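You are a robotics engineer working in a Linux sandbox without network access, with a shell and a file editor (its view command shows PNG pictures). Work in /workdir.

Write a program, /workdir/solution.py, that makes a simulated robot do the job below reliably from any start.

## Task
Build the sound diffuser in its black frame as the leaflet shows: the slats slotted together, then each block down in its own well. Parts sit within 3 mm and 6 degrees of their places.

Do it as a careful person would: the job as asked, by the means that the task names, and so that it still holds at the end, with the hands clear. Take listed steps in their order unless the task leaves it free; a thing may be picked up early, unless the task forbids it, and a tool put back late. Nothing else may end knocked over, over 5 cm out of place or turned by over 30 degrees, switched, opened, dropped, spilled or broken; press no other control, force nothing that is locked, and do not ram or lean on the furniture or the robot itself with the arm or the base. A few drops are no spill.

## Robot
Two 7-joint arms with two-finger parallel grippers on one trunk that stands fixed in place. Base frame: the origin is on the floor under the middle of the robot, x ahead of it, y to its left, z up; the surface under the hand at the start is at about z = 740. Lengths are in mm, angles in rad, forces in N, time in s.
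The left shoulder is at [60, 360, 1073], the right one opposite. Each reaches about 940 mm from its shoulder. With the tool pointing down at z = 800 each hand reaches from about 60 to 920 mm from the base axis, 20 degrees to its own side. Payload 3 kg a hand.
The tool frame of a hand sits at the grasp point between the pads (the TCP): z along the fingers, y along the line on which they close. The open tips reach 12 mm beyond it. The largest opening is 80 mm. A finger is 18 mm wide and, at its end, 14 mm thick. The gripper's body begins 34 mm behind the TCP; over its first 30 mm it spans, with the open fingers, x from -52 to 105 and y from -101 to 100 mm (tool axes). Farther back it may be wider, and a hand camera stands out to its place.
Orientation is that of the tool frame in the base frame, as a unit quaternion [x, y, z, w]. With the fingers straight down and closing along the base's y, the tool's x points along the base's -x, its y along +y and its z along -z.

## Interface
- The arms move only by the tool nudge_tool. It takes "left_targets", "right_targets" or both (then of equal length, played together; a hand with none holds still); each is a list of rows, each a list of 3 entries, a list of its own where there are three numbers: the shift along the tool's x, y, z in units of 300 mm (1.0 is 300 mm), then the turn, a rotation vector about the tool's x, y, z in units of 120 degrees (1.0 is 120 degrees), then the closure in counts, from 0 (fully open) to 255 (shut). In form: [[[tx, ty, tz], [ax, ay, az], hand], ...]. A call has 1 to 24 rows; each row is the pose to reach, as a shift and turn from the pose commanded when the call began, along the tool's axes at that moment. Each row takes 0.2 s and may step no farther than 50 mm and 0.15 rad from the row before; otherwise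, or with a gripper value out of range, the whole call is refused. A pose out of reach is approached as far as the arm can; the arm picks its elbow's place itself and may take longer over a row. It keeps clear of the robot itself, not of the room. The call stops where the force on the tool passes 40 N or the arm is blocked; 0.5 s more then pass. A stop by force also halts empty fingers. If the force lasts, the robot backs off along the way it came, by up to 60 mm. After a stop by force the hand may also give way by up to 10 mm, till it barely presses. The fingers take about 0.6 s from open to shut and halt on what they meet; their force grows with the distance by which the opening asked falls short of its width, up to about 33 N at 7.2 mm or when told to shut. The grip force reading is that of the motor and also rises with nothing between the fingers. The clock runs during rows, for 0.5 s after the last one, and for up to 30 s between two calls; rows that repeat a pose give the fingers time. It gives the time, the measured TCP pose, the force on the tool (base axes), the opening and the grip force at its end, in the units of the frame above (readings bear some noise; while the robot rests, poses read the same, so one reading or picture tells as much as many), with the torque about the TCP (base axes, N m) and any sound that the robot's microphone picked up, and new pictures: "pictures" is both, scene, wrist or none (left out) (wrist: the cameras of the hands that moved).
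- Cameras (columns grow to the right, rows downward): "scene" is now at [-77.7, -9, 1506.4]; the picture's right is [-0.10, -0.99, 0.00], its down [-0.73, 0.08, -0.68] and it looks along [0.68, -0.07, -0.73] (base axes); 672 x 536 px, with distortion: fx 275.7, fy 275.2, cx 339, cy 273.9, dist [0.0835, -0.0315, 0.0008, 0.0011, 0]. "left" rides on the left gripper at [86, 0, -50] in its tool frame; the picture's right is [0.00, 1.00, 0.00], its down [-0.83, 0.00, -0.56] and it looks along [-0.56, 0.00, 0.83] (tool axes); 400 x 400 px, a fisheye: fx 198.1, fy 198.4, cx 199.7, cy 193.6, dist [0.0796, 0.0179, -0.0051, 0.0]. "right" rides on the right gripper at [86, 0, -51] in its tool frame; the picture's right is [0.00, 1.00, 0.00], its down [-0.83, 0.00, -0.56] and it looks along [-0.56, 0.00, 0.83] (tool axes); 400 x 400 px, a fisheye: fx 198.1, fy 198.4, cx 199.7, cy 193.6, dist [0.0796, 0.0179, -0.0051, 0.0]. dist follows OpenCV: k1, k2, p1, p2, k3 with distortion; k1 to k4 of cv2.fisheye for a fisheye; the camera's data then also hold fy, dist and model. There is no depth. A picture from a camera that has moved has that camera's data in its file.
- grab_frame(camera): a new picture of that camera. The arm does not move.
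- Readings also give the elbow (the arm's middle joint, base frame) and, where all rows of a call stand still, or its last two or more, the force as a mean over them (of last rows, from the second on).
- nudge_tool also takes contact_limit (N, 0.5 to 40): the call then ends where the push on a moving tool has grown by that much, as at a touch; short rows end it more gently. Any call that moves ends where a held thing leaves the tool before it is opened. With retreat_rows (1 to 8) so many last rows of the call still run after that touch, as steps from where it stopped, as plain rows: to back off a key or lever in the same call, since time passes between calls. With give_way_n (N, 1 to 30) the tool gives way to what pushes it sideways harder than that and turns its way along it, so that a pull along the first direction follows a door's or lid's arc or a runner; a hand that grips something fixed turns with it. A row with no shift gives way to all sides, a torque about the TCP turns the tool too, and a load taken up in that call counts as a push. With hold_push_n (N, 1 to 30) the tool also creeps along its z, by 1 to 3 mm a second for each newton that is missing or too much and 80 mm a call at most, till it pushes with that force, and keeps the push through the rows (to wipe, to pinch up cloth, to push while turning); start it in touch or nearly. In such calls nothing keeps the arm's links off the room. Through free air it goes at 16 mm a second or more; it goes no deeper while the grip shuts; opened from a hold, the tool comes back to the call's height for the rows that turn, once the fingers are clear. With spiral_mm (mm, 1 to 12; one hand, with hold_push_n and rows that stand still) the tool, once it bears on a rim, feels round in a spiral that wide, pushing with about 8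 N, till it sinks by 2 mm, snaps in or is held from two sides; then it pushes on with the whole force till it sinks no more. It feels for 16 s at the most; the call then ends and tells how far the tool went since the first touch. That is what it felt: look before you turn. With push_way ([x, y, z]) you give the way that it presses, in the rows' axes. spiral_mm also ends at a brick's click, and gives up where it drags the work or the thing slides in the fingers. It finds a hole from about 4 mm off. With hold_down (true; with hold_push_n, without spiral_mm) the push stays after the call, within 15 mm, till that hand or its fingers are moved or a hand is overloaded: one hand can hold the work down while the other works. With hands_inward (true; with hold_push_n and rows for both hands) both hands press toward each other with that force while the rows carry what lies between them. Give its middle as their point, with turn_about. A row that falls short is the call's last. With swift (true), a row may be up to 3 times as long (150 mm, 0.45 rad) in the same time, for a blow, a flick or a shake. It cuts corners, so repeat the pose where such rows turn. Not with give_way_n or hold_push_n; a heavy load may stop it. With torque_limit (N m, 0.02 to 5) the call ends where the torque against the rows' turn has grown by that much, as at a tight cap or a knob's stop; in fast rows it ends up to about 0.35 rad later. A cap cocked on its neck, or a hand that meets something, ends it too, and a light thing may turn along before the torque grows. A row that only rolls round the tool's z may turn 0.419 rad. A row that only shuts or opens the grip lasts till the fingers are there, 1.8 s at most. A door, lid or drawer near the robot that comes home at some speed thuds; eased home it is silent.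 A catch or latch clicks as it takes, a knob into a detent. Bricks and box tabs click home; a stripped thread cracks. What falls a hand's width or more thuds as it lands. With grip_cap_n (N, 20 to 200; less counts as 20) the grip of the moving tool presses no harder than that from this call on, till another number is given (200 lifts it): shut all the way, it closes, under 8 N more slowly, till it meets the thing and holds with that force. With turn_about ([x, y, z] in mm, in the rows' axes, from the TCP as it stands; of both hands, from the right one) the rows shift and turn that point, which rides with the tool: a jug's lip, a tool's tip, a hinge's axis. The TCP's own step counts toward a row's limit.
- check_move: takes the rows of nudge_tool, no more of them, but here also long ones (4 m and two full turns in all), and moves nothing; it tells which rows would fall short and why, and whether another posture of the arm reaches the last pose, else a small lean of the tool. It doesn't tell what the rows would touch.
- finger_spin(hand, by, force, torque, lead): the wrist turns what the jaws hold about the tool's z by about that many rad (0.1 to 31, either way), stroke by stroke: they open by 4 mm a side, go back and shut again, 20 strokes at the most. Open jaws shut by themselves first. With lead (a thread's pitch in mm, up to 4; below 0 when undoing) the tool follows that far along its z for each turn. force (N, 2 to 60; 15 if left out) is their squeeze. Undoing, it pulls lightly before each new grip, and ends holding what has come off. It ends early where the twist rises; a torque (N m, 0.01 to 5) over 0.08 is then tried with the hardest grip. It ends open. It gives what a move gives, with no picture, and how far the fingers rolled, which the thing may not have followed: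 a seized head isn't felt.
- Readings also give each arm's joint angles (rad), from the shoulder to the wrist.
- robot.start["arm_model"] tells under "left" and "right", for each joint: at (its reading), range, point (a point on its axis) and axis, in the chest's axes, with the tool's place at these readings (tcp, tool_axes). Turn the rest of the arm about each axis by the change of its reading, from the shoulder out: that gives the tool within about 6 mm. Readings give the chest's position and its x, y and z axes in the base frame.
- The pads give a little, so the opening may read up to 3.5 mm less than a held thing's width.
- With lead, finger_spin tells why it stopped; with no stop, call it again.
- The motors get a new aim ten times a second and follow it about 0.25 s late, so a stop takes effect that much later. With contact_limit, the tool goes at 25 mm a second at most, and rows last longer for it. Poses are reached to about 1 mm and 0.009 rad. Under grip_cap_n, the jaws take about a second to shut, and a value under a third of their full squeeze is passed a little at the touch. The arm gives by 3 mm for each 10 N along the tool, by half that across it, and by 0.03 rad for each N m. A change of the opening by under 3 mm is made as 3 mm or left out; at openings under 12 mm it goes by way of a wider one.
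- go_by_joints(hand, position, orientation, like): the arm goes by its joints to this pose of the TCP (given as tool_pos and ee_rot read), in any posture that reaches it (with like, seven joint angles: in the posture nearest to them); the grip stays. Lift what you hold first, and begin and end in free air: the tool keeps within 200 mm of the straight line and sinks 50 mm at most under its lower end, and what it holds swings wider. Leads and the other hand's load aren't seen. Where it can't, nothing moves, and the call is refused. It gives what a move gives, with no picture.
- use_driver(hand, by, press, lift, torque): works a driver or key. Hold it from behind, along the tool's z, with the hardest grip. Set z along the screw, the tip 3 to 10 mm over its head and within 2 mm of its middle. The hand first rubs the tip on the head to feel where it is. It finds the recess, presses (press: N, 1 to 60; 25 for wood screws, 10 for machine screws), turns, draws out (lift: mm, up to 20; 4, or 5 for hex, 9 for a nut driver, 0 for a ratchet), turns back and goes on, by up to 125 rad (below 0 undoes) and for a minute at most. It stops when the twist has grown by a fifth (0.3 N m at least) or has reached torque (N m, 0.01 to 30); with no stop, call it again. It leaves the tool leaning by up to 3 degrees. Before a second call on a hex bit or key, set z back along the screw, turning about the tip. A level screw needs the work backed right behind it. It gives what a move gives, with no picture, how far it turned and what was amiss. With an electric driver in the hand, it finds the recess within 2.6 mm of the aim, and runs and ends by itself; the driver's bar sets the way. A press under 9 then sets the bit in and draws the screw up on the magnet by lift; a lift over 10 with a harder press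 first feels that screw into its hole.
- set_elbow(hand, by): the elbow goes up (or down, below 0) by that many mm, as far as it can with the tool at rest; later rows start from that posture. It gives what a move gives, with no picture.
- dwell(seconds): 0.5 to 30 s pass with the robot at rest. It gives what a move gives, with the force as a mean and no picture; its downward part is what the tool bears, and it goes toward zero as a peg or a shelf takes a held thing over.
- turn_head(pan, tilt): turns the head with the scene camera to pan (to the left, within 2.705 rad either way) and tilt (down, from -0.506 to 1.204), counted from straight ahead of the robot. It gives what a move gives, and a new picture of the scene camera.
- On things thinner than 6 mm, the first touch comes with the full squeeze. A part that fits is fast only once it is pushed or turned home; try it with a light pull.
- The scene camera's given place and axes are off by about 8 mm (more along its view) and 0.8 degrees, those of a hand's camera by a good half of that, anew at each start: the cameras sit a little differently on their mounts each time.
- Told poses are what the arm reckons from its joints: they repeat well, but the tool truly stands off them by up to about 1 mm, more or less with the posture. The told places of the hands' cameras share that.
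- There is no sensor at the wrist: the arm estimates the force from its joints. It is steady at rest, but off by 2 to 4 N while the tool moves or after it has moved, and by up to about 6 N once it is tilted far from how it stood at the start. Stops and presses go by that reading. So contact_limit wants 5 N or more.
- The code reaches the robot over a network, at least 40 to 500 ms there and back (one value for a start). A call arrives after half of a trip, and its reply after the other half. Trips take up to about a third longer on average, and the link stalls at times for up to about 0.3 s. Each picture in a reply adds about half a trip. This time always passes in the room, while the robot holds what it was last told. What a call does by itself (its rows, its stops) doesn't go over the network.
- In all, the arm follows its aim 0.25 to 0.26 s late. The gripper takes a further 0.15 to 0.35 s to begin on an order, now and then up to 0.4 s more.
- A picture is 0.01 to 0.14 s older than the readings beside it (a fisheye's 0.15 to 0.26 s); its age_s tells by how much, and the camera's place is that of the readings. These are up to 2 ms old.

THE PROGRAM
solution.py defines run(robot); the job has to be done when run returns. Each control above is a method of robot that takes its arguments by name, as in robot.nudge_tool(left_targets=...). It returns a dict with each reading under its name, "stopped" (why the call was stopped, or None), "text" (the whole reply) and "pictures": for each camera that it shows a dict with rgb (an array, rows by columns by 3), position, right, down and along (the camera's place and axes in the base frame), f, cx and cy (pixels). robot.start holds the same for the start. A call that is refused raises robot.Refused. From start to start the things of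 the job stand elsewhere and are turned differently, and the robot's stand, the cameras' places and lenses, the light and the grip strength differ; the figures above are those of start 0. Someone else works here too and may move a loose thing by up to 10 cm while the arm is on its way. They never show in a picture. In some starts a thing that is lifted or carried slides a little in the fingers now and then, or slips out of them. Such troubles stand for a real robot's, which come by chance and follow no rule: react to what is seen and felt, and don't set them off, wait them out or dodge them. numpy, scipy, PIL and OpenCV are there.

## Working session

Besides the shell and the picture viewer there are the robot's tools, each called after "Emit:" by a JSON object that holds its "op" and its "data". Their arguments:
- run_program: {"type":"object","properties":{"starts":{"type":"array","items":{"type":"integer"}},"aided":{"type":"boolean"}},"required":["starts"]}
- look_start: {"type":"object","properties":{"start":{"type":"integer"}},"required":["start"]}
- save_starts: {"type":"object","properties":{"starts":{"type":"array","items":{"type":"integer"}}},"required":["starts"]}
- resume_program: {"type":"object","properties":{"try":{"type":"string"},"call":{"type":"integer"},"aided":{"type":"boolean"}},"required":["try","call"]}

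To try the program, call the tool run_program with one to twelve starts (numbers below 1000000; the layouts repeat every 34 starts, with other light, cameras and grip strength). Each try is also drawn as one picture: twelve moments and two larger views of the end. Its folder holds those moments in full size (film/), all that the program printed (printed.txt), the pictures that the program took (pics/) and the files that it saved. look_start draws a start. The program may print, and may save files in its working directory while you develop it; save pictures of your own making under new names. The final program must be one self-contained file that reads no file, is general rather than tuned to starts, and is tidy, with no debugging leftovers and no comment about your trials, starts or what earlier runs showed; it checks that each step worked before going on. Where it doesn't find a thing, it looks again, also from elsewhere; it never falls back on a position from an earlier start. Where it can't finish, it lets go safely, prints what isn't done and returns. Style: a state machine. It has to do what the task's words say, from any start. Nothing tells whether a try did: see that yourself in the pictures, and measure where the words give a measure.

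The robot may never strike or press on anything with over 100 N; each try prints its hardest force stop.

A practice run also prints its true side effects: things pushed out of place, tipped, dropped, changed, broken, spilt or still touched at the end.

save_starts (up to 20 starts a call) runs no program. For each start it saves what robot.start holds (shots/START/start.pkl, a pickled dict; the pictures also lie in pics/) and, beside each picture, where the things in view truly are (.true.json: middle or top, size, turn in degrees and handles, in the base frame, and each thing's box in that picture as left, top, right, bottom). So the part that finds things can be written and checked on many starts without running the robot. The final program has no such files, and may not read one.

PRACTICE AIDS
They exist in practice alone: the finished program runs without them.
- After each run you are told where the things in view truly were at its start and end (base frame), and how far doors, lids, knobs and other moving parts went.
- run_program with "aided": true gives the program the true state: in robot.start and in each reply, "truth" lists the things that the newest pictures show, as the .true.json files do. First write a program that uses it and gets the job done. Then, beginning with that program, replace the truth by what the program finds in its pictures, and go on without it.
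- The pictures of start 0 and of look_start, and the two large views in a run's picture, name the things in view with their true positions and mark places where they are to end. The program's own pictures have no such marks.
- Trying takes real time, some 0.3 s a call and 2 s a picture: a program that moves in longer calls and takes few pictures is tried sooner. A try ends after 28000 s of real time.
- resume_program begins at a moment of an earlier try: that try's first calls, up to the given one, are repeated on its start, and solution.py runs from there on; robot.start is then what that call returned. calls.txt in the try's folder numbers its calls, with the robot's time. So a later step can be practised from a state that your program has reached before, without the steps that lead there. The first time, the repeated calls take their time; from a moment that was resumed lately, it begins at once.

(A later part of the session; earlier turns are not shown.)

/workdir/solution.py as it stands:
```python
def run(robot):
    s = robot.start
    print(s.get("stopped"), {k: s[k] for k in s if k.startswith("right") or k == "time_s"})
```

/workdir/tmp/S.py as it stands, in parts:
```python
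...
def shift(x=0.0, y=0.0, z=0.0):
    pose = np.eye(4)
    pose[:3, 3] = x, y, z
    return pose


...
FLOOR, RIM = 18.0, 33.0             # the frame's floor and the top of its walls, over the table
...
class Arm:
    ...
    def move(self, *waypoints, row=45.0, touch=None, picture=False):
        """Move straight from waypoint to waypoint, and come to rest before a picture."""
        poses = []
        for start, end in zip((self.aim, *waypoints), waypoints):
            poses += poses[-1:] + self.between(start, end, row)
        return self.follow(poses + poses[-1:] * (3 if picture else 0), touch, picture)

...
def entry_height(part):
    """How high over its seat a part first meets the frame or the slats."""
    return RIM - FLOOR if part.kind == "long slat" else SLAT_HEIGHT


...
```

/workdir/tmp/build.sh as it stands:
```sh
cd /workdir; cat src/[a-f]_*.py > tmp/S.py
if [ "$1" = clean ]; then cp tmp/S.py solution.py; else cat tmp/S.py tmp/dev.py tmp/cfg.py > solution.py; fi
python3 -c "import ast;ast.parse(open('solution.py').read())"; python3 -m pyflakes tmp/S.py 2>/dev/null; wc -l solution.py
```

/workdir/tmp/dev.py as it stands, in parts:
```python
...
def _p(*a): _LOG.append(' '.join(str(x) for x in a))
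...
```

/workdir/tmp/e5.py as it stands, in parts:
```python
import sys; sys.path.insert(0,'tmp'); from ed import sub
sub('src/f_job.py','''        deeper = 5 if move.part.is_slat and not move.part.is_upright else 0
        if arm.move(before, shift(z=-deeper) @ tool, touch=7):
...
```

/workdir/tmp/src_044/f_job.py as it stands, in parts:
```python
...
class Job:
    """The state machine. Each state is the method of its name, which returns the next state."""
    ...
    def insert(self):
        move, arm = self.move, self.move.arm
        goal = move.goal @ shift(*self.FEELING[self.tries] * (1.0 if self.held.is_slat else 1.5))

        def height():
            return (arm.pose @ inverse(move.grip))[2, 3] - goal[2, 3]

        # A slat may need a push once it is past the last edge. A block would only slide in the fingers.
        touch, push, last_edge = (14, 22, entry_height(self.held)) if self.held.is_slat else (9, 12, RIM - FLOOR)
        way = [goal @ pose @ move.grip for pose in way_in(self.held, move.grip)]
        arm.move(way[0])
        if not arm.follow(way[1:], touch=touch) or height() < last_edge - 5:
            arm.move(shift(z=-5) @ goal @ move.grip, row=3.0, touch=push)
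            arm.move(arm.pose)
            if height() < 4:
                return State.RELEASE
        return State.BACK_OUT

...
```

Emit:
{"op": "resume_program", "data": {"try": "044_start178", "call": 169}}

```text
start 178: the program ran to its end; ended at 483 s after 0 calls; force stops 1, the hardest at 40 N; side effects: none; picture: runs/046_start178/film.png
truly, at the start (base frame, mm): long slat middle [784.0, 255.0, 758.0], turned -90.0 degrees; long slat middle [820.0, 255.0, 758.0], turned -90.0 degrees; short slat middle [640.0, 255.0, 758.0], turned -90.0 degrees; short slat middle [676.0, 255.0, 758.0], turned -90.0 degrees; short slat middle [712.0, 255.0, 758.0], turned -90.0 degrees; short slat middle [748.0, 255.0, 758.0], turned -90.0 degrees; white wooden block middle [655.0, -375.0, 766.0], turned -90.0 degrees; white wooden block middle [514.0, -180.0, 762.0], turned -166.0 degrees; white wooden block middle [509.0, -245.0, 762.0], turned -114.0 degrees; white wooden block middle [725.0, -375.0, 766.0], turned -90.0 degrees; orange wooden block middle [725.0, -305.0, 776.0], turned -90.0 degrees; orange wooden block middle [725.0, -235.0, 776.0], turned -90.0 degrees; orange wooden block middle [795.0, -375.0, 776.0], turned -90.0 degrees; orange wooden block middle [795.0, -305.0, 776.0], turned -90.0 degrees; green wooden block middle [795.0, -235.0, 786.0], turned -90.0 degrees; green wooden block middle [865.0, -375.0, 786.0], turned -90.0 degrees
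truly, at the end (base frame, mm): long slat middle [732.0, -40.0, 772.0], turned -90.0 degrees; long slat middle [687.0, -40.0, 772.0], turned -90.0 degrees; short slat middle [709.0, 27.0, 772.0], turned 0.0 degrees; short slat middle [709.0, -18.0, 772.0], turned -180.0 degrees; short slat middle [710.0, -63.0, 772.0], turned 0.0 degrees; short slat middle [710.0, -108.0, 772.0], turned -180.0 degrees; white wooden block middle [530.0, -19.0, 762.0], turned -90.0 degrees; white wooden block middle [514.0, -180.0, 762.0], turned -166.0 degrees; white wooden block middle [509.0, -245.0, 762.0], turned -114.0 degrees; white wooden block middle [725.0, -375.0, 766.0], turned -90.0 degrees; orange wooden block middle [725.0, -305.0, 776.0], turned -90.0 degrees; orange wooden block middle [725.0, -235.0, 776.0], turned -90.0 degrees; orange wooden block middle [795.0, -375.0, 776.0], turned -90.0 degrees; orange wooden block middle [795.0, -305.0, 776.0], turned -90.0 degrees; green wooden block middle [795.0, -235.0, 786.0], turned -90.0 degrees; green wooden block middle [865.0, -375.0, 786.0], turned -90.0 degrees
None {'time_s': 483.3, 'right_tool_pos': [399.5, -440.0, 1019.8], 'right_ee_rot': [0.0, 1.0, 0.0, 0.0], 'right_contact_force': [-0.9, -0.1, -1.0], 'right_torque': [0.08, 0.07, 0.04], 'right_gripper_width': 47.7, 'right_gripper_force': 0.0, 'right_joint angles': [-0.56, -0.593, 0.333, 2.752, 0.225, 0.967, -0.41], 'right_elbow': [-20.0, -277.9, 1379.2]}
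```

Emit:
{"op": "resume_program", "data": {"try": "044_start178", "call": 152}}

```text
start 178: the program ran to its end; ended at 429 s after 0 calls; force stops 1, the hardest at 40 N; side effects: diffuser short0 is still touched; diffuser block0 is still touched; picture: runs/047_start178/film.png
truly, at the start (base frame, mm): long slat middle [784.0, 255.0, 758.0], turned -90.0 degrees; long slat middle [820.0, 255.0, 758.0], turned -90.0 degrees; short slat middle [640.0, 255.0, 758.0], turned -90.0 degrees; short slat middle [676.0, 255.0, 758.0], turned -90.0 degrees; short slat middle [712.0, 255.0, 758.0], turned -90.0 degrees; short slat middle [748.0, 255.0, 758.0], turned -90.0 degrees; white wooden block middle [655.0, -375.0, 766.0], turned -90.0 degrees; white wooden block middle [514.0, -180.0, 762.0], turned -166.0 degrees; white wooden block middle [509.0, -245.0, 762.0], turned -114.0 degrees; white wooden block middle [725.0, -375.0, 766.0], turned -90.0 degrees; orange wooden block middle [725.0, -305.0, 776.0], turned -90.0 degrees; orange wooden block middle [725.0, -235.0, 776.0], turned -90.0 degrees; orange wooden block middle [795.0, -375.0, 776.0], turned -90.0 degrees; orange wooden block middle [795.0, -305.0, 776.0], turned -90.0 degrees; green wooden block middle [795.0, -235.0, 786.0], turned -90.0 degrees; green wooden block middle [865.0, -375.0, 786.0], turned -90.0 degrees
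truly, at the end (base frame, mm): long slat middle [732.0, -40.0, 772.0], turned -90.0 degrees; long slat middle [687.0, -40.0, 772.0], turned -90.0 degrees; short slat middle [709.0, 27.0, 772.0], turned 0.0 degrees; short slat middle [709.0, -18.0, 772.0], turned -180.0 degrees; short slat middle [710.0, -63.0, 772.0], turned 0.0 degrees; short slat middle [710.0, -108.0, 772.0], turned -180.0 degrees; white wooden block middle [753.0, 5.0, 782.0], turned -90.0 degrees; white wooden block middle [514.0, -180.0, 762.0], turned -166.0 degrees; white wooden block middle [509.0, -245.0, 762.0], turned -114.0 degrees; white wooden block middle [725.0, -375.0, 766.0], turned -90.0 degrees; orange wooden block middle [725.0, -305.0, 776.0], turned -90.0 degrees; orange wooden block middle [725.0, -235.0, 776.0], turned -90.0 degrees; orange wooden block middle [795.0, -375.0, 776.0], turned -90.0 degrees; orange wooden block middle [795.0, -305.0, 776.0], turned -90.0 degrees; green wooden block middle [795.0, -235.0, 786.0], turned -90.0 degrees; green wooden block middle [865.0, -375.0, 786.0], turned -90.0 degrees
stopped in row 4 (right hand): the force on the tool passed its limit at 40 N (the readings are from after the stop); the commanded pose is now the measured one {'time_s': 428.8, 'right_tool_pos': [754.8, 5.0, 799.2], 'right_ee_rot': [0.002, 0.997, -0.001, 0.082], 'right_contact_force': [-0.5, -1.4, 0.2], 'right_torque': [0.12, 0.01, 0.12], 'right_gripper_width': 37.8, 'right_gripper_force': 30.8, 'right_joint angles': [0.555, 1.042, -0.086, 1.19, -0.012, 0.77, 0.529], 'right_elbow': [330.9, -201.1, 1161.1], "right joints allow a turn about the tool's z of": [1.745, -4.538]}
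```

Emit:
{"op": "resume_program", "data": {"try": "044_start178", "call": 151}}

```text
start 178: the program ran to its end; ended at 427 s after 0 calls; force stops 0; side effects: diffuser block0 is still touched; picture: runs/048_start178/film.png
truly, at the start (base frame, mm): long slat middle [784.0, 255.0, 758.0], turned -90.0 degrees; long slat middle [820.0, 255.0, 758.0], turned -90.0 degrees; short slat middle [640.0, 255.0, 758.0], turned -90.0 degrees; short slat middle [676.0, 255.0, 758.0], turned -90.0 degrees; short slat middle [712.0, 255.0, 758.0], turned -90.0 degrees; short slat middle [748.0, 255.0, 758.0], turned -90.0 degrees; white wooden block middle [655.0, -375.0, 766.0], turned -90.0 degrees; white wooden block middle [514.0, -180.0, 762.0], turned -166.0 degrees; white wooden block middle [509.0, -245.0, 762.0], turned -114.0 degrees; white wooden block middle [725.0, -375.0, 766.0], turned -90.0 degrees; orange wooden block middle [725.0, -305.0, 776.0], turned -90.0 degrees; orange wooden block middle [725.0, -235.0, 776.0], turned -90.0 degrees; orange wooden block middle [795.0, -375.0, 776.0], turned -90.0 degrees; orange wooden block middle [795.0, -305.0, 776.0], turned -90.0 degrees; green wooden block middle [795.0, -235.0, 786.0], turned -90.0 degrees; green wooden block middle [865.0, -375.0, 786.0], turned -90.0 degrees
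truly, at the end (base frame, mm): long slat middle [732.0, -40.0, 772.0], turned -90.0 degrees; long slat middle [688.0, -40.0, 772.0], turned -90.0 degrees; short slat middle [710.0, 27.0, 772.0], turned 0.0 degrees; short slat middle [710.0, -18.0, 772.0], turned -180.0 degrees; short slat middle [710.0, -63.0, 772.0], turned 0.0 degrees; short slat middle [710.0, -108.0, 772.0], turned -180.0 degrees; white wooden block middle [754.0, 5.0, 787.0], turned -90.0 degrees; white wooden block middle [514.0, -180.0, 762.0], turned -166.0 degrees; white wooden block middle [509.0, -245.0, 762.0], turned -114.0 degrees; white wooden block middle [725.0, -375.0, 766.0], turned -90.0 degrees; orange wooden block middle [725.0, -305.0, 776.0], turned -90.0 degrees; orange wooden block middle [725.0, -235.0, 776.0], turned -90.0 degrees; orange wooden block middle [795.0, -375.0, 776.0], turned -90.0 degrees; orange wooden block middle [795.0, -305.0, 776.0], turned -90.0 degrees; green wooden block middle [795.0, -235.0, 786.0], turned -90.0 degrees; green wooden block middle [865.0, -375.0, 786.0], turned -90.0 degrees
None {'time_s': 427.3, 'right_tool_pos': [755.3, 5.0, 804.2], 'right_ee_rot': [0.002, 0.997, -0.001, 0.083], 'right_contact_force': [2.1, 0.4, 0.3], 'right_torque': [-0.05, -0.06, 0.19], 'right_gripper_width': 37.8, 'right_gripper_force': 30.8, 'right_joint angles': [0.555, 1.033, -0.087, 1.196, -0.014, 0.771, 0.529], 'right_elbow': [329.9, -201.1, 1164.1], "right joints allow a turn about the tool's z of": [1.745, -4.538]}
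```

```bash
cd /workdir && python - <<'E'
import sys; sys.path.insert(0,'tmp'); from ed import sub
sub('src/f_job.py', '''        # A slat may need a push once it is past the last edge. A block would only slide in the fingers.
        touch, push, last_edge = (14, 22, entry_height(self.held)) if self.held.is_slat else (9, 12, RIM - FLOOR)
''', '''        if self.held.is_slat:       # It may need a push once it is past the last edge.
            touch, push, row, last_edge, low_enough = 14, 22, 3.0, entry_height(self.held), 4
        else:                       # A block would slide in the fingers, whose tips may meet the slats first.
            touch, push, row, last_edge, low_enough = 9, 12, 1.0, RIM - FLOOR, 7
''', 'row=3.0, touch=push)', 'row=row, touch=push)', 'if height() < 4:', 'if height() < low_enough:')
E
cp tmp/cfg.py tmp/cfg_plain.py; cat > tmp/cfg.py <<'E'
_DROP = dict(kinds=['block'], most=0, p=0.35, lift=0.5, topple=True, until='orange', seed=9, late=0.3, scatter=(12, 5, (40, 60)))
_grasp0 = Job.grasp; _DEEP = itertools.cycle((3.5, 5.0, 6.5, 8.0))
def _grasp(s):
    if s.move.part.kind == 'white block' and s.move.seat:
        d = next(_DEEP); s.move.start = shift(z=-d) @ s.move.start; _p('   DEEPER', d)
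    return _grasp0(s)
Job.grasp = _grasp
E
sh tmp/build.sh
```

```text
1976 solution.py
```

Emit:
{"op": "run_program", "data": {"starts": [178,170,171]}}

```text
start 178: the program ran to its end; ended at 553 s after 205 calls; force stops 0; side effects: none; picture: runs/049_start178/film.png
truly, at the start (base frame, mm): long slat middle [784.0, 255.0, 758.0], turned -90.0 degrees; long slat middle [820.0, 255.0, 758.0], turned -90.0 degrees; short slat middle [640.0, 255.0, 758.0], turned -90.0 degrees; short slat middle [676.0, 255.0, 758.0], turned -90.0 degrees; short slat middle [712.0, 255.0, 758.0], turned -90.0 degrees; short slat middle [748.0, 255.0, 758.0], turned -90.0 degrees; white wooden block middle [655.0, -375.0, 766.0], turned -90.0 degrees; white wooden block middle [514.0, -180.0, 762.0], turned -166.0 degrees; white wooden block middle [509.0, -245.0, 762.0], turned -114.0 degrees; white wooden block middle [725.0, -375.0, 766.0], turned -90.0 degrees; orange wooden block middle [725.0, -305.0, 776.0], turned -90.0 degrees; orange wooden block middle [725.0, -235.0, 776.0], turned -90.0 degrees; orange wooden block middle [795.0, -375.0, 776.0], turned -90.0 degrees; orange wooden block middle [795.0, -305.0, 776.0], turned -90.0 degrees; green wooden block middle [795.0, -235.0, 786.0], turned -90.0 degrees; green wooden block middle [865.0, -375.0, 786.0], turned -90.0 degrees
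truly, at the end (base frame, mm): long slat middle [732.0, -41.0, 772.0], turned -90.0 degrees; long slat middle [687.0, -41.0, 772.0], turned -90.0 degrees; short slat middle [710.0, 27.0, 772.0], turned 0.0 degrees; short slat middle [710.0, -18.0, 772.0], turned 0.0 degrees; short slat middle [710.0, -63.0, 772.0], turned 0.0 degrees; short slat middle [710.0, -108.0, 772.0], turned 0.0 degrees; white wooden block middle [754.0, 5.0, 780.0], turned -90.0 degrees; white wooden block middle [664.0, 49.0, 780.0], turned 180.0 degrees; white wooden block middle [710.0, -130.0, 780.0], turned -90.0 degrees; white wooden block middle [665.0, -41.0, 780.0], turned -90.0 degrees; orange wooden block middle [725.0, -305.0, 776.0], turned -90.0 degrees; orange wooden block middle [725.0, -235.0, 776.0], turned -90.0 degrees; orange wooden block middle [795.0, -375.0, 776.0], turned -90.0 degrees; orange wooden block middle [795.0, -305.0, 776.0], turned -90.0 degrees; green wooden block middle [795.0, -235.0, 786.0], turned -90.0 degrees; green wooden block middle [865.0, -375.0, 786.0], turned -90.0 degrees
Not done: orange block, row 1, column 4; orange block, row 2, column 1; orange block, row 3, column 2; orange block, row 3, column 5; green block, row 1, column 1; green block, row 1, column 5; green block, row 2, column 4; brown block, row 1, column 3; brown block, row 2, column 2; brown block, row 3, column 4.

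start 170: the program ran to its end; ended at 770 s after 337 calls; force stops 0; side effects: none; picture: runs/049_start170/film.png
truly, at the start (base frame, mm): long slat middle [684.0, 255.0, 758.0], turned -90.0 degrees; long slat middle [720.0, 255.0, 758.0], turned -90.0 degrees; short slat middle [540.0, 255.0, 758.0], turned -90.0 degrees; short slat middle [576.0, 255.0, 758.0], turned -90.0 degrees; short slat middle [612.0, 255.0, 758.0], turned -90.0 degrees; short slat middle [648.0, 255.0, 758.0], turned -90.0 degrees; white wooden block middle [565.0, -387.0, 766.0], turned -91.0 degrees; white wooden block middle [400.0, -272.0, 762.0], turned -42.0 degrees; white wooden block middle [495.0, -251.0, 762.0], turned 53.0 degrees; white wooden block middle [635.0, -389.0, 766.0], turned -91.0 degrees; orange wooden block middle [636.0, -319.0, 776.0], turned -91.0 degrees; orange wooden block middle [637.0, -249.0, 776.0], turned -91.0 degrees; orange wooden block middle [705.0, -390.0, 776.0], turned -91.0 degrees; orange wooden block middle [706.0, -320.0, 776.0], turned -91.0 degrees; green wooden block middle [707.0, -250.0, 786.0], turned -91.0 degrees; green wooden block middle [775.0, -391.0, 786.0], turned -91.0 degrees
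truly, at the end (base frame, mm): long slat middle [633.0, -39.0, 772.0], turned -90.0 degrees; long slat middle [589.0, -39.0, 772.0], turned -90.0 degrees; short slat middle [611.0, 28.0, 772.0], turned -180.0 degrees; short slat middle [611.0, -17.0, 772.0], turned -180.0 degrees; short slat middle [611.0, -62.0, 772.0], turned 0.0 degrees; short slat middle [611.0, -107.0, 772.0], turned -180.0 degrees; white wooden block middle [655.0, 6.0, 780.0], turned -90.0 degrees; white wooden block middle [567.0, 50.0, 780.0], turned 0.0 degrees; white wooden block middle [611.0, -130.0, 780.0], turned 90.0 degrees; white wooden block middle [566.0, -40.0, 780.0], turned -90.0 degrees; orange wooden block middle [636.0, -319.0, 776.0], turned -91.0 degrees; orange wooden block middle [637.0, -249.0, 776.0], turned -91.0 degrees; orange wooden block middle [705.0, -390.0, 776.0], turned -91.0 degrees; orange wooden block middle [706.0, -320.0, 776.0], turned -91.0 degrees; green wooden block middle [707.0, -250.0, 786.0], turned -91.0 degrees; green wooden block middle [775.0, -391.0, 786.0], turned -91.0 degrees
Trouble: the white block does not go in.
Not done: orange block, row 1, column 4; orange block, row 2, column 1; orange block, row 3, column 2; orange block, row 3, column 5; green block, row 1, column 1; green block, row 1, column 5; green block, row 2, column 4; brown block, row 1, column 3; brown block, row 2, column 2; brown block, row 3, column 4.

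start 171: the program ran to its end; ended at 506 s after 208 calls; force stops 0; side effects: none; picture: runs/049_start171/film.png
truly, at the start (base frame, mm): long slat middle [684.0, 155.0, 758.0], turned -90.0 degrees; long slat middle [720.0, 155.0, 758.0], turned -90.0 degrees; short slat middle [540.0, 155.0, 758.0], turned -90.0 degrees; short slat middle [576.0, 155.0, 758.0], turned -90.0 degrees; short slat middle [612.0, 155.0, 758.0], turned -90.0 degrees; short slat middle [648.0, 155.0, 758.0], turned -90.0 degrees; white wooden block middle [557.0, -463.0, 766.0], turned -91.0 degrees; white wooden block middle [559.0, -393.0, 766.0], turned -91.0 degrees; white wooden block middle [453.0, -299.0, 762.0], turned 76.0 degrees; white wooden block middle [627.0, -465.0, 766.0], turned -91.0 degrees; orange wooden block middle [629.0, -395.0, 776.0], turned -91.0 degrees; orange wooden block middle [631.0, -325.0, 776.0], turned -91.0 degrees; orange wooden block middle [697.0, -466.0, 776.0], turned -91.0 degrees; orange wooden block middle [699.0, -396.0, 776.0], turned -91.0 degrees; green wooden block middle [701.0, -326.0, 786.0], turned -91.0 degrees; green wooden block middle [767.0, -468.0, 786.0], turned -91.0 degrees
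truly, at the end (base frame, mm): long slat middle [633.0, -141.0, 772.0], turned -90.0 degrees; long slat middle [588.0, -140.0, 772.0], turned -90.0 degrees; short slat middle [611.0, -73.0, 772.0], turned 0.0 degrees; short slat middle [611.0, -118.0, 772.0], turned 0.0 degrees; short slat middle [611.0, -163.0, 772.0], turned 0.0 degrees; short slat middle [610.0, -208.0, 772.0], turned 180.0 degrees; white wooden block middle [611.0, -230.0, 780.0], turned -90.0 degrees; white wooden block middle [655.0, -95.0, 780.0], turned -90.0 degrees; white wooden block middle [567.0, -50.0, 780.0], turned 90.0 degrees; white wooden block middle [566.0, -141.0, 780.0], turned -90.0 degrees; orange wooden block middle [629.0, -395.0, 776.0], turned -91.0 degrees; orange wooden block middle [631.0, -325.0, 776.0], turned -91.0 degrees; orange wooden block middle [697.0, -466.0, 776.0], turned -91.0 degrees; orange wooden block middle [699.0, -396.0, 776.0], turned -91.0 degrees; green wooden block middle [701.0, -326.0, 786.0], turned -91.0 degrees; green wooden block middle [767.0, -468.0, 786.0], turned -91.0 degrees
Not done: orange block, row 1, column 4; orange block, row 2, column 1; orange block, row 3, column 2; orange block, row 3, column 5; green block, row 1, column 1; green block, row 1, column 5; green block, row 2, column 4; brown block, row 1, column 3; brown block, row 2, column 2; brown block, row 3, column 4.
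```

```bash
cd /workdir; ls; cat tmp/cfg.py; echo ----; cat tmp/cfg_plain.py; echo ----; grep -n "low_enough" -n src/*.py; ls runs | tail -15
```

```text
pics
runs
shots
solution.py
src
start0
tmp
_DROP = dict(kinds=['block'], most=0, p=0.35, lift=0.5, topple=True, until='orange', seed=9, late=0.3, scatter=(12, 5, (40, 60)))
_grasp0 = Job.grasp; _DEEP = itertools.cycle((3.5, 5.0, 6.5, 8.0))
def _grasp(s):
    if s.move.part.kind == 'white block' and s.move.seat:
        d = next(_DEEP); s.move.start = shift(z=-d) @ s.move.start; _p('   DEEPER', d)
    return _grasp0(s)
Job.grasp = _grasp
----
_DROP = dict(kinds=['block'], most=0, p=0.35, lift=0.5, topple=True, until=None, seed=9, late=0.3, scatter=(12, 5, (40, 60)))
----
src/f_job.py:279:            touch, push, row, last_edge, low_enough = 14, 22, 3.0, entry_height(self.held), 4
src/f_job.py:281:            touch, push, row, last_edge, low_enough = 9, 12, 1.0, RIM - FLOOR, 7
src/f_job.py:287:            if height() < low_enough:
044_start171
044_start172
044_start173
044_start174
044_start175
044_start176
044_start177
044_start178
045_start178
046_start178
047_start178
048_start178
049_start170
049_start171
049_start178
```

```bash
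cd /workdir; cat src/f_job.py
```

```text
# ---------------------------------------------------------------------------------------------
# The job
# ---------------------------------------------------------------------------------------------

class State(Enum):
    FIND_FRAME = auto()     # look for the frame
    CALIBRATE = auto()      # calibrate both hand cameras on it
    SURVEY = auto()         # look for the loose parts
    LOOK_CLOSER = auto()    # make sure of a part that has fallen or shows badly
    PLAN = auto()           # choose the next move
    APPROACH = auto()       # go over the part and see that it is still there
    GRASP = auto()
    CARRY = auto()          # bring it over its goal and see how it lies in the fingers
    HAND_OVER = auto()      # pass a slat that lay flat to the other hand
    ALIGN = auto()          # measure part and frame again, just over the seat
    INSERT = auto()
    BACK_OUT = auto()       # draw back a part that has caught on an edge
    SET_DOWN = auto()       # put the part on the table
    RELEASE = auto()
    TIP_OVER = auto()       # lay a slat flat that may stand on its head
    CHECK = auto()          # see that the part is where it was meant to go
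    INSPECT = auto()        # look the finished diffuser over
    RECOVER = auto()        # get clear after something has gone wrong
    FINISH = auto()
    DONE = auto()


class Job:
    """The state machine. Each state is the method of its name, which returns the next state."""
    MOST_TROUBLES, MOST_MOVES = 30, 80
    # Where the cameras look for parts, from the frame's middle toward each arm's side: x, y, yaw.
    ROUNDS = (((-200, 260, 0), (-20, 340, 0), (90, 250, 0)),
              ((-30, 40, 0), (-230, 90, -60), (-40, 210, -90), (90, 110, -30), (30, 420, 50), (-200, 470, 50)))
    # Where a part that has caught on an edge is tried next, in its own axes.
    FEELING = np.array([(0, 0), (0, 0), (1, 0), (-1, 0), (0, 1), (0, -1), (1, -1), (-1, 1), (1, 1), (-1, -1)])

    def __init__(self, robot):
        self.robot = robot
        self.arms = [Arm(robot, "left"), Arm(robot, "right")]
        self.bench = Bench()
        self.planner = Planner(self.bench, self.arms, self.is_feasible)
        self.move = self.held = self.trouble_spot = None
        self.calibrated = self.putting_back = False
        self.troubles = self.moves = self.tries = self.round = 0

    def run(self):
        state = State.FIND_FRAME
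        while state is not State.DONE:
            try:
                state = getattr(self, state.name.lower())()
            except Dropped as error:
                self.bench.loose = [part for part in self.bench.loose if part is not self.held]
                self.held = None
                state = self.trouble(error)
            except (Blocked, self.robot.Refused) as error:
                state = self.trouble(error)
            except (ValueError, cv2.error) as error:
                state = self.trouble(f"the pictures give nothing to go by ({error})", weight=4)

    def trouble(self, what, weight=1):
        print(f"Trouble: {what}.")
        self.troubles += weight
        self.trouble_spot = self.move and self.move.arm.pose[:2, 3]
        return State.RECOVER if self.troubles <= self.MOST_TROUBLES + 3 else State.FINISH

    # -- getting about --

    def above(self, arm, tool):
        """The tool pose, lifted till the hand and its load clear everything."""
        load = (self.held, self.move.grip) if self.held and arm is self.move.arm else ()
        return raised(tool, self.bench.ceiling(self.held), *load)

    def rise(self, arm, picture=False):
        top = self.above(arm, arm.aim)
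        if distance(top, arm.aim) > 1 or picture:
            arm.follow(arm.between(arm.aim, top, row=25) + [top] * 3 * picture, picture=picture)

    def park(self, arm):
        if distance(arm.aim, arm.home) > 30:
            with suppress(OutOfReach):
                self.rise(arm)
            arm.go_home()

    def other(self, arm):
        return self.arms[arm is self.arms[0]]

    def travel(self, arm, tool, picture=False):
        """Move to a tool pose, or to the place above it, keeping above everything."""
        self.park(self.other(arm))
        self.rise(arm)
        poses = [self.above(arm, pose) for pose in arm.between(arm.aim, self.above(arm, tool), row=40)]
        arm.follow(poses + poses[-1:] * 3 * picture, picture=picture)

    def look(self, arm, x, y, height, yaw=0.0):
        """A view from over this point, or from as near as the arm gets. Yaw is toward the arm's side."""
        tool = shift(x, y, TABLE + height) @ turn(z=arm.side * yaw * DEGREE) @ DOWN
        for _ in range(40):
            if arm.spare_reach(tool) < 25:
                tool[:2, 3] += 10 * unit((arm.shoulder + (450, 0, 0) - tool[:3, 3])[:2])
        self.rise(arm)
        arm.opening = 80
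        self.travel(arm, tool, picture=True)
        return arm.view()

    def look_closely(self, x, y):
        """Two low views of a spot, at right angles."""
        arm = self.nearer_arm(y)
        return [self.look(arm, x + 10, y, 170), self.look(arm, x, y - 10 * arm.side, 170, -90)]

    def look_near_frame(self, arm, x, y, height, yaw=0.0):
        """As look, but from the frame's middle, and with y toward the arm's own side."""
        middle = self.bench.frame.pose[:2, 3]
        return self.look(arm, middle[0] + x, middle[1] + arm.side * y, height, yaw)

    def nearer_arm(self, y):
        return self.arms[0 if y > 0 else 1]

    # -- finding things --

    def find_frame(self):
        for arm in self.arms:
            self.park(arm)
        for (x, y), arm in itertools.product(((640, 0), (540, 120), (680, 260), (480, 350)), self.arms):
            if self.bench.find_frame([self.look(arm, x, arm.side * y, 280)]):
                return State.SURVEY if self.calibrated else State.CALIBRATE
        print("The frame is nowhere to be seen.")
        return State.FINISH

    def calibrate(self):
        for arm in self.arms:
            views = [self.look_near_frame(arm, *place) for place in
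                     ((0, 90, 230, 0), (20, 10, 150, 0), (0, -30, 150, -90), (-20, 50, 160, 50))]
            if not self.bench.calibrate(views):
                return self.trouble(f"the {arm.name} camera does not show the frame as expected", weight=8)
        self.bench.find_leaflet(views[:2])
        self.calibrated = True
        return State.SURVEY

    def survey(self):
        bench = self.bench
        if self.round == 0:
            bench.views = [] if self.trouble_spot is None else self.look_closely(*self.trouble_spot)
        for arm in sorted(self.arms, key=lambda arm: -distance(arm.aim, arm.home)):
            bench.views += [self.look_near_frame(arm, x, y, 250, yaw) for x, y, yaw in self.ROUNDS[self.round]]
        bench.locate_frame(bench.views)
        bench.find_parts(anyhow=self.moves + self.round > 0)
        self.round, self.tries = self.round + 1, 0
        return State.LOOK_CLOSER

    def look_closer(self):
        bench = self.bench
        if bench.guesses and self.tries < bench.missing.total() + 3:
            bench.views += self.look_closely(*bench.guesses[0].pose[:2, 3])
            missing = bench.missing.total()
            bench.judge_guess()
            self.tries += bench.missing.total() == missing
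            return State.LOOK_CLOSER
        return State.SURVEY if bench.missing and self.round < len(self.ROUNDS) else State.PLAN

    # -- moving a part --

    def is_feasible(self, move):
        """Ask the robot whether the arm gets through a move, with the other arm out of its way."""
        self.park(self.other(move.arm))
        over_take, over_put = (raised(tool, self.bench.ceiling(), move.part, move.grip)
                               for tool in (move.take, move.put))
        return (move.arm.can_pass([over_take, move.take, over_take, over_put, move.put])
                and (move.onward is None or self.is_feasible(move.onward)))

    def plan(self):
        if self.moves == 0:
            self.bench.holders = [Body("holder", part.pose) for part in self.bench.loose if part.is_slat]
        if not self.bench.open_seats:
            return State.INSPECT
        if self.troubles >= self.MOST_TROUBLES or self.moves >= self.MOST_MOVES:
            return State.FINISH
        self.move, self.tries, self.putting_back = self.planner.next_move(), 0, False
        if self.move is None:
            return self.trouble(f"no way is seen to place a {self.bench.open_seats[0].kind}", weight=8)
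        self.moves += 1
        self.move.part.pose = self.move.start
        return State.APPROACH

    def approach(self):
        move, bench = self.move, self.bench
        move.arm.opening = move.opening
        self.travel(move.arm, move.take, picture=True)
        views = [move.arm.view()]
        if bench.examine(views, move.part, bench.NUDGED) < bench.PART_SEEN:
            bench.loose.remove(move.part)
            return self.trouble(f"the {move.part.kind} is not where it was")
        if any(bench.has_gone(views, part) for part in bench.loose if distance(part.pose, move.start) < 220):
            return self.trouble("something has been moved")
        move.start = move.part.pose
        return State.GRASP

    def close_on(self, move):
        """Shut the fingers. Tells whether they hold something as wide as the part."""
        try:
            move.arm.set_opening(0)
        except (Blocked, Dropped):          # a slat may jolt the hand, or turn between the jaws
            move.arm.set_opening(0)
        if move.part.is_slat:
            return (3 if move.slant else move.width - 3.5) < move.arm.width < move.width + 1.5
        return -3.5 < move.arm.width - move.width < 1.5 + BLOCK * abs(move.slant)

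    def grasp(self):
        move, arm = self.move, self.move.arm
        tool = move.take
        before = shift(*30 * (np.array([0, 0, 1]) - tool[2, 1] * tool[:3, 1])) @ tool
        arm.move(self.above(arm, before))
        # A flat slat is so low that the finger tips feel for what it lies on.
        feel = 5 if move.part.is_slat and not move.part.is_upright else 0
        if (arm.move(before, shift(z=feel) @ tool, touch=7)
                or (feel and arm.move(shift(z=-feel) @ tool, row=0.8, touch=7))):
            arm.move(shift(z=arm.pose[2, 3] + 0.7 - arm.aim[2, 3]) @ arm.aim)
        stopped = arm.pose[2, 3] > tool[2, 3] + 7
        if stopped or not self.close_on(move):
            self.planner.failed.append(tool)
            self.bench.loose.remove(move.part)
            what = "met something near" if stopped else "missed"
            return self.trouble(f"the fingers have {what} the {move.part.kind}")
        self.held = move.part
        return State.CARRY

    def measure(self, again=False):
        """Fit the held part, and the frame if it is to go there, to the hand's present picture."""
        move, bench = self.move, self.bench
        views = [move.arm.view()]
        move.grip = bench.find_grip(views, self.held, move.grip, again, caught=self.tries > 0)
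        if move.seat:
            if not bench.locate_frame(views):
                raise Blocked("the frame is not where it was")
            move.goal = bench.frame.pose @ move.seat.pose

    def carry(self):
        move = self.move
        self.travel(move.arm, move.put, picture=True)
        if move.seat or move.onward or not self.held.is_slat:
            self.measure()
        return State.HAND_OVER if move.onward else State.ALIGN if move.seat else State.SET_DOWN

    def hand_over(self):
        giving, taking = self.move, self.move.onward
        giver, taker, tool = giving.arm, taking.arm, taking.take
        giver.move(giving.put)
        taker.opening = taking.opening
        taker.move(tool @ shift(z=-110), tool @ shift(z=-40))
        if taker.move(tool, touch=8) or not self.close_on(taking):
            taker.set_opening(taking.opening)
            taker.move(tool @ shift(z=-110))
            return self.trouble(f"the {taker.name} hand has missed the {self.held.kind}")
        self.move = taking
        giver.set_opening(giving.opening)
        giver.move(giver.aim @ shift(z=-70))
        for arm in (giver, taker):
            self.park(arm)
        return State.CARRY

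    def align(self):
        move, arm = self.move, self.move.arm
        hover = shift(z=entry_height(self.held) + 6) @ move.put
        arm.move(shift(z=arm.aim[2, 3] - hover[2, 3]) @ hover)
        if arm.move(hover, touch=8):
            self.tries += 3
            return State.BACK_OUT
        arm.move(hover, picture=True)
        self.measure(again=True)
        return State.INSERT

    def insert(self):
        move, arm = self.move, self.move.arm
        goal = move.goal @ shift(*self.FEELING[self.tries] * (1.0 if self.held.is_slat else 1.5))

        def height():
            return (arm.pose @ inverse(move.grip))[2, 3] - goal[2, 3]

        if self.held.is_slat:       # It may need a push once it is past the last edge.
            touch, push, row, last_edge, low_enough = 14, 22, 3.0, entry_height(self.held), 4
        else:                       # A block would slide in the fingers, whose tips may meet the slats first.
            touch, push, row, last_edge, low_enough = 9, 12, 1.0, RIM - FLOOR, 7
        way = [goal @ pose @ move.grip for pose in way_in(self.held, move.grip)]
        arm.move(way[0])
        if not arm.follow(way[1:], touch=touch) or height() < last_edge - 5:
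            arm.move(shift(z=-5) @ goal @ move.grip, row=row, touch=push)
            arm.move(arm.pose)
            if height() < low_enough:
                return State.RELEASE
        return State.BACK_OUT

    def back_out(self):
        arm = self.move.arm
        arm.move(shift(z=entry_height(self.held) + 5) @ arm.aim, row=10)
        self.tries += 1
        return State.CARRY if self.tries < len(self.FEELING) else self.trouble(f"the {self.held.kind} does not go in")

    def set_down(self):
        move, arm = self.move, self.move.arm
        tool = move.put
        self.travel(arm, tool)
        if not arm.move(shift(z=10) @ tool, touch=8):
            lowest = carry(move.goal, self.held.shape.corners)[:, 2].min()
            arm.move(shift(z=TABLE - 3 - lowest) @ tool, row=0.8, touch=6)
        if arm.pose[2, 3] > tool[2, 3] + (25 if self.held.is_slat else 6) and not self.putting_back:
            return self.trouble(f"there is no room for the {self.held.kind}")
        return State.RELEASE

    def release(self):
        move, arm = self.move, self.move.arm
        move.part.pose, self.held = move.goal, None
        if move.seat:
            self.bench.occupy(move.seat, move.part)
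        arm.set_opening(max(move.width, arm.width) + Planner.RELEASE)
        if is_propped(move.part, move.start):
            return State.TIP_OVER
        self.rise(arm, picture=True)
        return State.RECOVER if self.putting_back else State.CHECK

    def tip_over(self):
        move, arm = self.move, self.move.arm
        if move.start[2, 2] < 0:
            arm.move(shift(z=14) @ move.put, shift(z=14) @ move.put @ shift(y=24), touch=8)
        self.bench.loose.remove(move.part)
        self.trouble_spot = move.goal[:2, 3]
        return State.RECOVER

    def check(self):
        move, bench = self.move, self.bench
        views = [move.arm.view()]
        if not move.seat:
            if bench.examine(views, move.part, bench.NUDGED) < bench.PART_SEEN:
                return self.trouble(f"the {move.part.kind} is not where it was set down")
            return State.PLAN
        bench.track_frame(views)
        if not bench.confirm(views, move.seat):
            return self.trouble(f"the {move.part.kind} does not sit right")
        print(f"Placed: {move.seat.name}.")
        return State.PLAN

    # -- ending --

    def recover(self):
        for arm in self.arms:
            if arm.opening == 0 and not (self.held and arm is self.move.arm):
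                arm.set_opening(min(max(arm.width + Planner.RELEASE, self.move.opening), 80))
            self.park(arm)
        if self.held:
            goal = self.move.start if self.putting_back else self.planner.resting_place(self.move)
            self.move, self.putting_back = replace(self.move, goal=goal, seat=None, onward=None), True
            return State.CARRY
        self.round = 0
        if self.troubles >= self.MOST_TROUBLES:
            return State.FINISH
        return State.SURVEY if self.calibrated else State.FIND_FRAME

    def inspect(self):
        bench = self.bench
        arm = self.nearer_arm(bench.frame.pose[1, 3])
        views = [self.look_near_frame(arm, 0, y, 220, yaw) for y, yaw in ((0, 0), (-10, -90), (-120, -90))]
        bench.locate_frame(views)
        in_sight = [seat for seat in bench.seats
                    if not seat.part.is_slat and coverage(views, seat.part, bench.bodies)[1] > 0.15]
        if all([bench.confirm(views, seat) for seat in in_sight]):
            return State.FINISH
        return self.trouble("not every part sits right", weight=4)

    def finish(self):
        for arm in self.arms:
            try:
                if self.held and arm is self.move.arm:
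                    self.held = None
                    arm.move(shift(z=TABLE + 15 - arm.aim[2, 3]) @ arm.aim, touch=7)
                if arm.opening == 0:
                    arm.set_opening(min(arm.width + Planner.RELEASE, 80))
                self.park(arm)
            except (Dropped, Blocked, self.robot.Refused) as error:
                print(f"The {arm.name} hand is not parked: {error}.")
        undone = [seat.name for seat in self.bench.open_seats]
        print("Not done: " + "; ".join(undone) + "." if undone else "The diffuser is built.")
        return State.DONE


def run(robot):
    Job(robot).run()
```

```bash
cd /workdir; grep -n -i -E "DEEPER|does not go in|Trouble" runs/049_start170/log.txt | head -30; echo; awk '/DEEPER 8.0/{f=1} f{print; n++} n>90{exit}' runs/049_start170/log.txt | cut -c1-220
```

```text
189:   DEEPER 3.5
212:   DEEPER 5.0
235:   DEEPER 6.5
258:   DEEPER 8.0
380:!!! TROUBLE the white block does not go in
412:   DEEPER 3.5

   DEEPER 8.0
   touch 7 free short of end [0.9 0.  0.9] F [-0.6, -1.1, 0.2] T [-0.02, -0.07, 0.16]
   width 37.8
#194 t487 CARRY
   grip 0.76 part moved in tool [-0.4 -0.1 -9.1][-0.   0.4 -0. ]
   frame 0.83 [610.7 -40.2 738.9][ 0.1 -0.  -0.1]
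#196 t492 ALIGN
   touch 8 free short of end [ 0.  -0.1 -0.7] F [0.1, -1.6, -0.3] T [0.1, -0.05, 0.08]
   grip 0.82 part moved in tool [0. 0. 0.][0. 0. 0.]
   frame 0.69 [611.  -40.3 738.9][ 0.1 -0.  -0.1]
#199 t499 INSERT
   touch 9 free short of end [0.8 0.8 3.1] F [-2.8, -1.9, 6.5] T [0.08, 0.03, 0.24]
   touch 12 STOP short of end [ 0.8  1.1 13.2] F [-1.1, -1.4, 1.2] T [0.04, -0.05, 0.25]
   end at [ 1.5  0.7 11.4][-0.1 -0.1  0. ] tries 0
#203 t506 BACK_OUT
#205 t509 CARRY
   grip 0.8 part moved in tool [-0.2  0.1 -0.2][-0.  -0.1 -0. ]
   frame 0.84 [611.  -39.8 738.9][ 0.  -0.  -0.1]
#207 t512 ALIGN
   touch 8 free short of end [-0.3 -0.2  0.7] F [-0.8, 0.0, -0.3] T [-0.2, 0.13, 0.26]
   grip 0.77 part moved in tool [0. 0. 0.][0. 0. 0.]
   frame 0.71 [611.3 -40.  739. ][ 0.2 -0.  -0.1]
#210 t518 INSERT
   touch 9 free short of end [0.6 0.2 3.5] F [-3.2, -1.2, 5.9] T [-0.2, -0.01, 0.21]
   touch 12 STOP short of end [ 0.5  0.6 13.6] F [-1.3, -0.7, -0.6] T [-0.02, -0.18, 0.31]
   end at [ 0.4  0.5 11.7][-0.  -0.3  0. ] tries 1
#214 t526 BACK_OUT
#216 t530 CARRY
   grip 0.8 part moved in tool [-0.1 -0.1  0.1][-0.   0.1 -0. ]
   frame 0.82 [611.  -40.2 738.9][ 0.  -0.  -0.1]
#218 t532 ALIGN
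   touch 8 free short of end [-0. -0. -0.] F [0.7, -0.4, -0.9] T [-0.14, 0.18, 0.29]
   grip 0.82 part moved in tool [0. 0. 0.][0. 0. 0.]
   frame 0.72 [611.2 -40.2 739.1][ 0.2 -0.  -0.1]
#221 t538 INSERT
   touch 9 STOP short of end [0.7 0.3 3.1] F [-1.7, -1.7, 1.0] T [-0.02, -0.11, 0.23]
   touch 12 STOP short of end [ 0.6  0.7 13.1] F [-1.3, -1.0, 0.7] T [0.12, -0.21, 0.23]
   end at [2.1 0.7 8.1][ 0.1 -0.1  0.1] tries 2
#225 t547 BACK_OUT
#226 t548 CARRY
   grip 0.81 part moved in tool [-0.   0.   0.1][-0. -0.  0.]
   frame 0.83 [610.9 -39.9 739. ][ 0.   0.  -0.1]
#228 t551 ALIGN
   touch 8 free short of end [0.2 0.  0.2] F [-1.1, -1.0, 0.0] T [-0.1, -0.05, 0.27]
   grip 0.83 part moved in tool [0. 0. 0.][0. 0. 0.]
   frame 0.69 [611.4 -40.1 738.9][ 0.1 -0.  -0.1]
#231 t557 INSERT
   touch 9 free short of end [1.8 0.  3.1] F [0.9, -2.8, 6.4] T [-0.01, 0.05, 0.23]
   touch 12 STOP short of end [ 1.7  0.4 13.2] F [3.0, -2.3, 0.7] T [0.17, -0.09, 0.15]
   end at [ 0.2  0.5 10.8][ 0.1 -0.3 -0.1] tries 3
#235 t565 BACK_OUT
#237 t568 CARRY
   grip 0.83 part moved in tool [ 0.5 -0.  -0.4][-0.  0.  0.]
   frame 0.82 [610.6 -40.  739.2][ 0.   0.  -0.1]
#239 t571 ALIGN
   touch 8 free short of end [ 0.6 -0.6 -0.4] F [-1.0, -1.6, 0.1] T [0.11, -0.22, 0.1]
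   grip 0.82 part moved in tool [0. 0. 0.][0. 0. 0.]
   frame 0.73 [611.1 -40.2 739. ][ 0.1 -0.1 -0.1]
#242 t577 INSERT
   touch 9 free short of end [ 0.4 -0.2  3.7] F [-4.6, -3.0, 6.6] T [0.04, -0.02, 0.27]
   touch 12 STOP short of end [ 0.3 -0.2 13.8] F [-1.9, -1.7, 0.8] T [0.0, -0.15, 0.26]
   end at [ 0.1  1.2 11.7][ 0.1 -0.3 -0.1] tries 4
#246 t585 BACK_OUT
#248 t588 CARRY
   grip 0.82 part moved in tool [-0.4 -0.2 -0. ][-0. -0. -0.]
   frame 0.8 [611.  -39.9 739.3][ 0.   0.  -0.1]
#250 t590 ALIGN
   touch 8 free short of end [-0.1 -0.2  0.6] F [-0.6, -2.4, 0.3] T [0.08, 0.02, 0.34]
   grip 0.52 part moved in tool [0. 0. 0.][0. 0. 0.]
   frame 0.71 [611.3 -40.2 738.9][ 0.2 -0.1 -0. ]
#253 t597 INSERT
   touch 9 STOP short of end [0.7 0.6 3.6] F [-1.7, -1.9, 2.1] T [0.15, 0.02, 0.2]
   touch 12 STOP short of end [ 0.5  0.6 13.6] F [-1.6, -1.9, 0.8] T [0.05, -0.01, 0.05]
   end at [ 0.7 -0.9  8.5][ 0.  -0.3 -0.2] tries 5
#257 t605 BACK_OUT
#258 t607 CARRY
   grip 0.83 part moved in tool [0.1 0.3 0.1][-0.  -0.1 -0. ]
   frame 0.82 [610.9 -39.9 739.1][ 0.   0.  -0.1]
#260 t609 ALIGN
   touch 8 free short of end [0.1 0.  0.7] F [-1.8, -1.7, -0.4] T [0.07, -0.24, 0.1]
   grip 0.8 part moved in tool [0. 0. 0.][0. 0. 0.]
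   frame 0.71 [611.3 -40.3 739.1][ 0.1 -0.  -0.1]
#263 t616 INSERT
   touch 9 free short of end [-0.4  0.8  3.3] F [-6.3, -1.0, 7.5] T [-0.32, -0.05, 0.35]
   touch 12 STOP short of end [-0.4  0.7 13.5] F [-2.1, -0.2, 1.6] T [-0.01, -0.09, 0.21]
   end at [ 1.  -1.  11.6][ 0.2 -0.1 -0.1] tries 6
#267 t624 BACK_OUT
#269 t627 CARRY
   grip 0.83 part moved in tool [ 0.1  0.1 -0.1][-0.   0.1  0. ]
   frame 0.83 [611.  -39.9 739. ][ 0.   0.  -0.1]
#271 t629 ALIGN
```

```bash
cd /workdir; cp tmp/cfg_plain.py tmp/cfg.py; sh tmp/build.sh clean; wc -l solution.py; python -m py_compile solution.py && echo ok; grep -n -E "_p\(|_DROP|DEEPER|truth|open\(|np\.save|imwrite|pickle" solution.py; diff solution.py tmp/solution_044.py; cp solution.py tmp/solution_050.py; rm -rf tmp/src_050; cp -r src tmp/src_050; df -h /workdir | tail -1
```

```text
1847 solution.py
1847 solution.py
ok
1741,1744c1741,1742
<         if self.held.is_slat:       # It may need a push once it is past the last edge.
<             touch, push, row, last_edge, low_enough = 14, 22, 3.0, entry_height(self.held), 4
<         else:                       # A block would slide in the fingers, whose tips may meet the slats first.
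<             touch, push, row, last_edge, low_enough = 9, 12, 1.0, RIM - FLOOR, 7
---
>         # A slat may need a push once it is past the last edge. A block would only slide in the fingers.
>         touch, push, last_edge = (14, 22, entry_height(self.held)) if self.held.is_slat else (9, 12, RIM - FLOOR)
1748c1746
<             arm.move(shift(z=-5) @ goal @ move.grip, row=row, touch=push)
---
>             arm.move(shift(z=-5) @ goal @ move.grip, row=3.0, touch=push)
1750c1748
<             if height() < low_enough:
---
>             if height() < 4:
/dev/vda        252G  7.3G   74G   9% /
```

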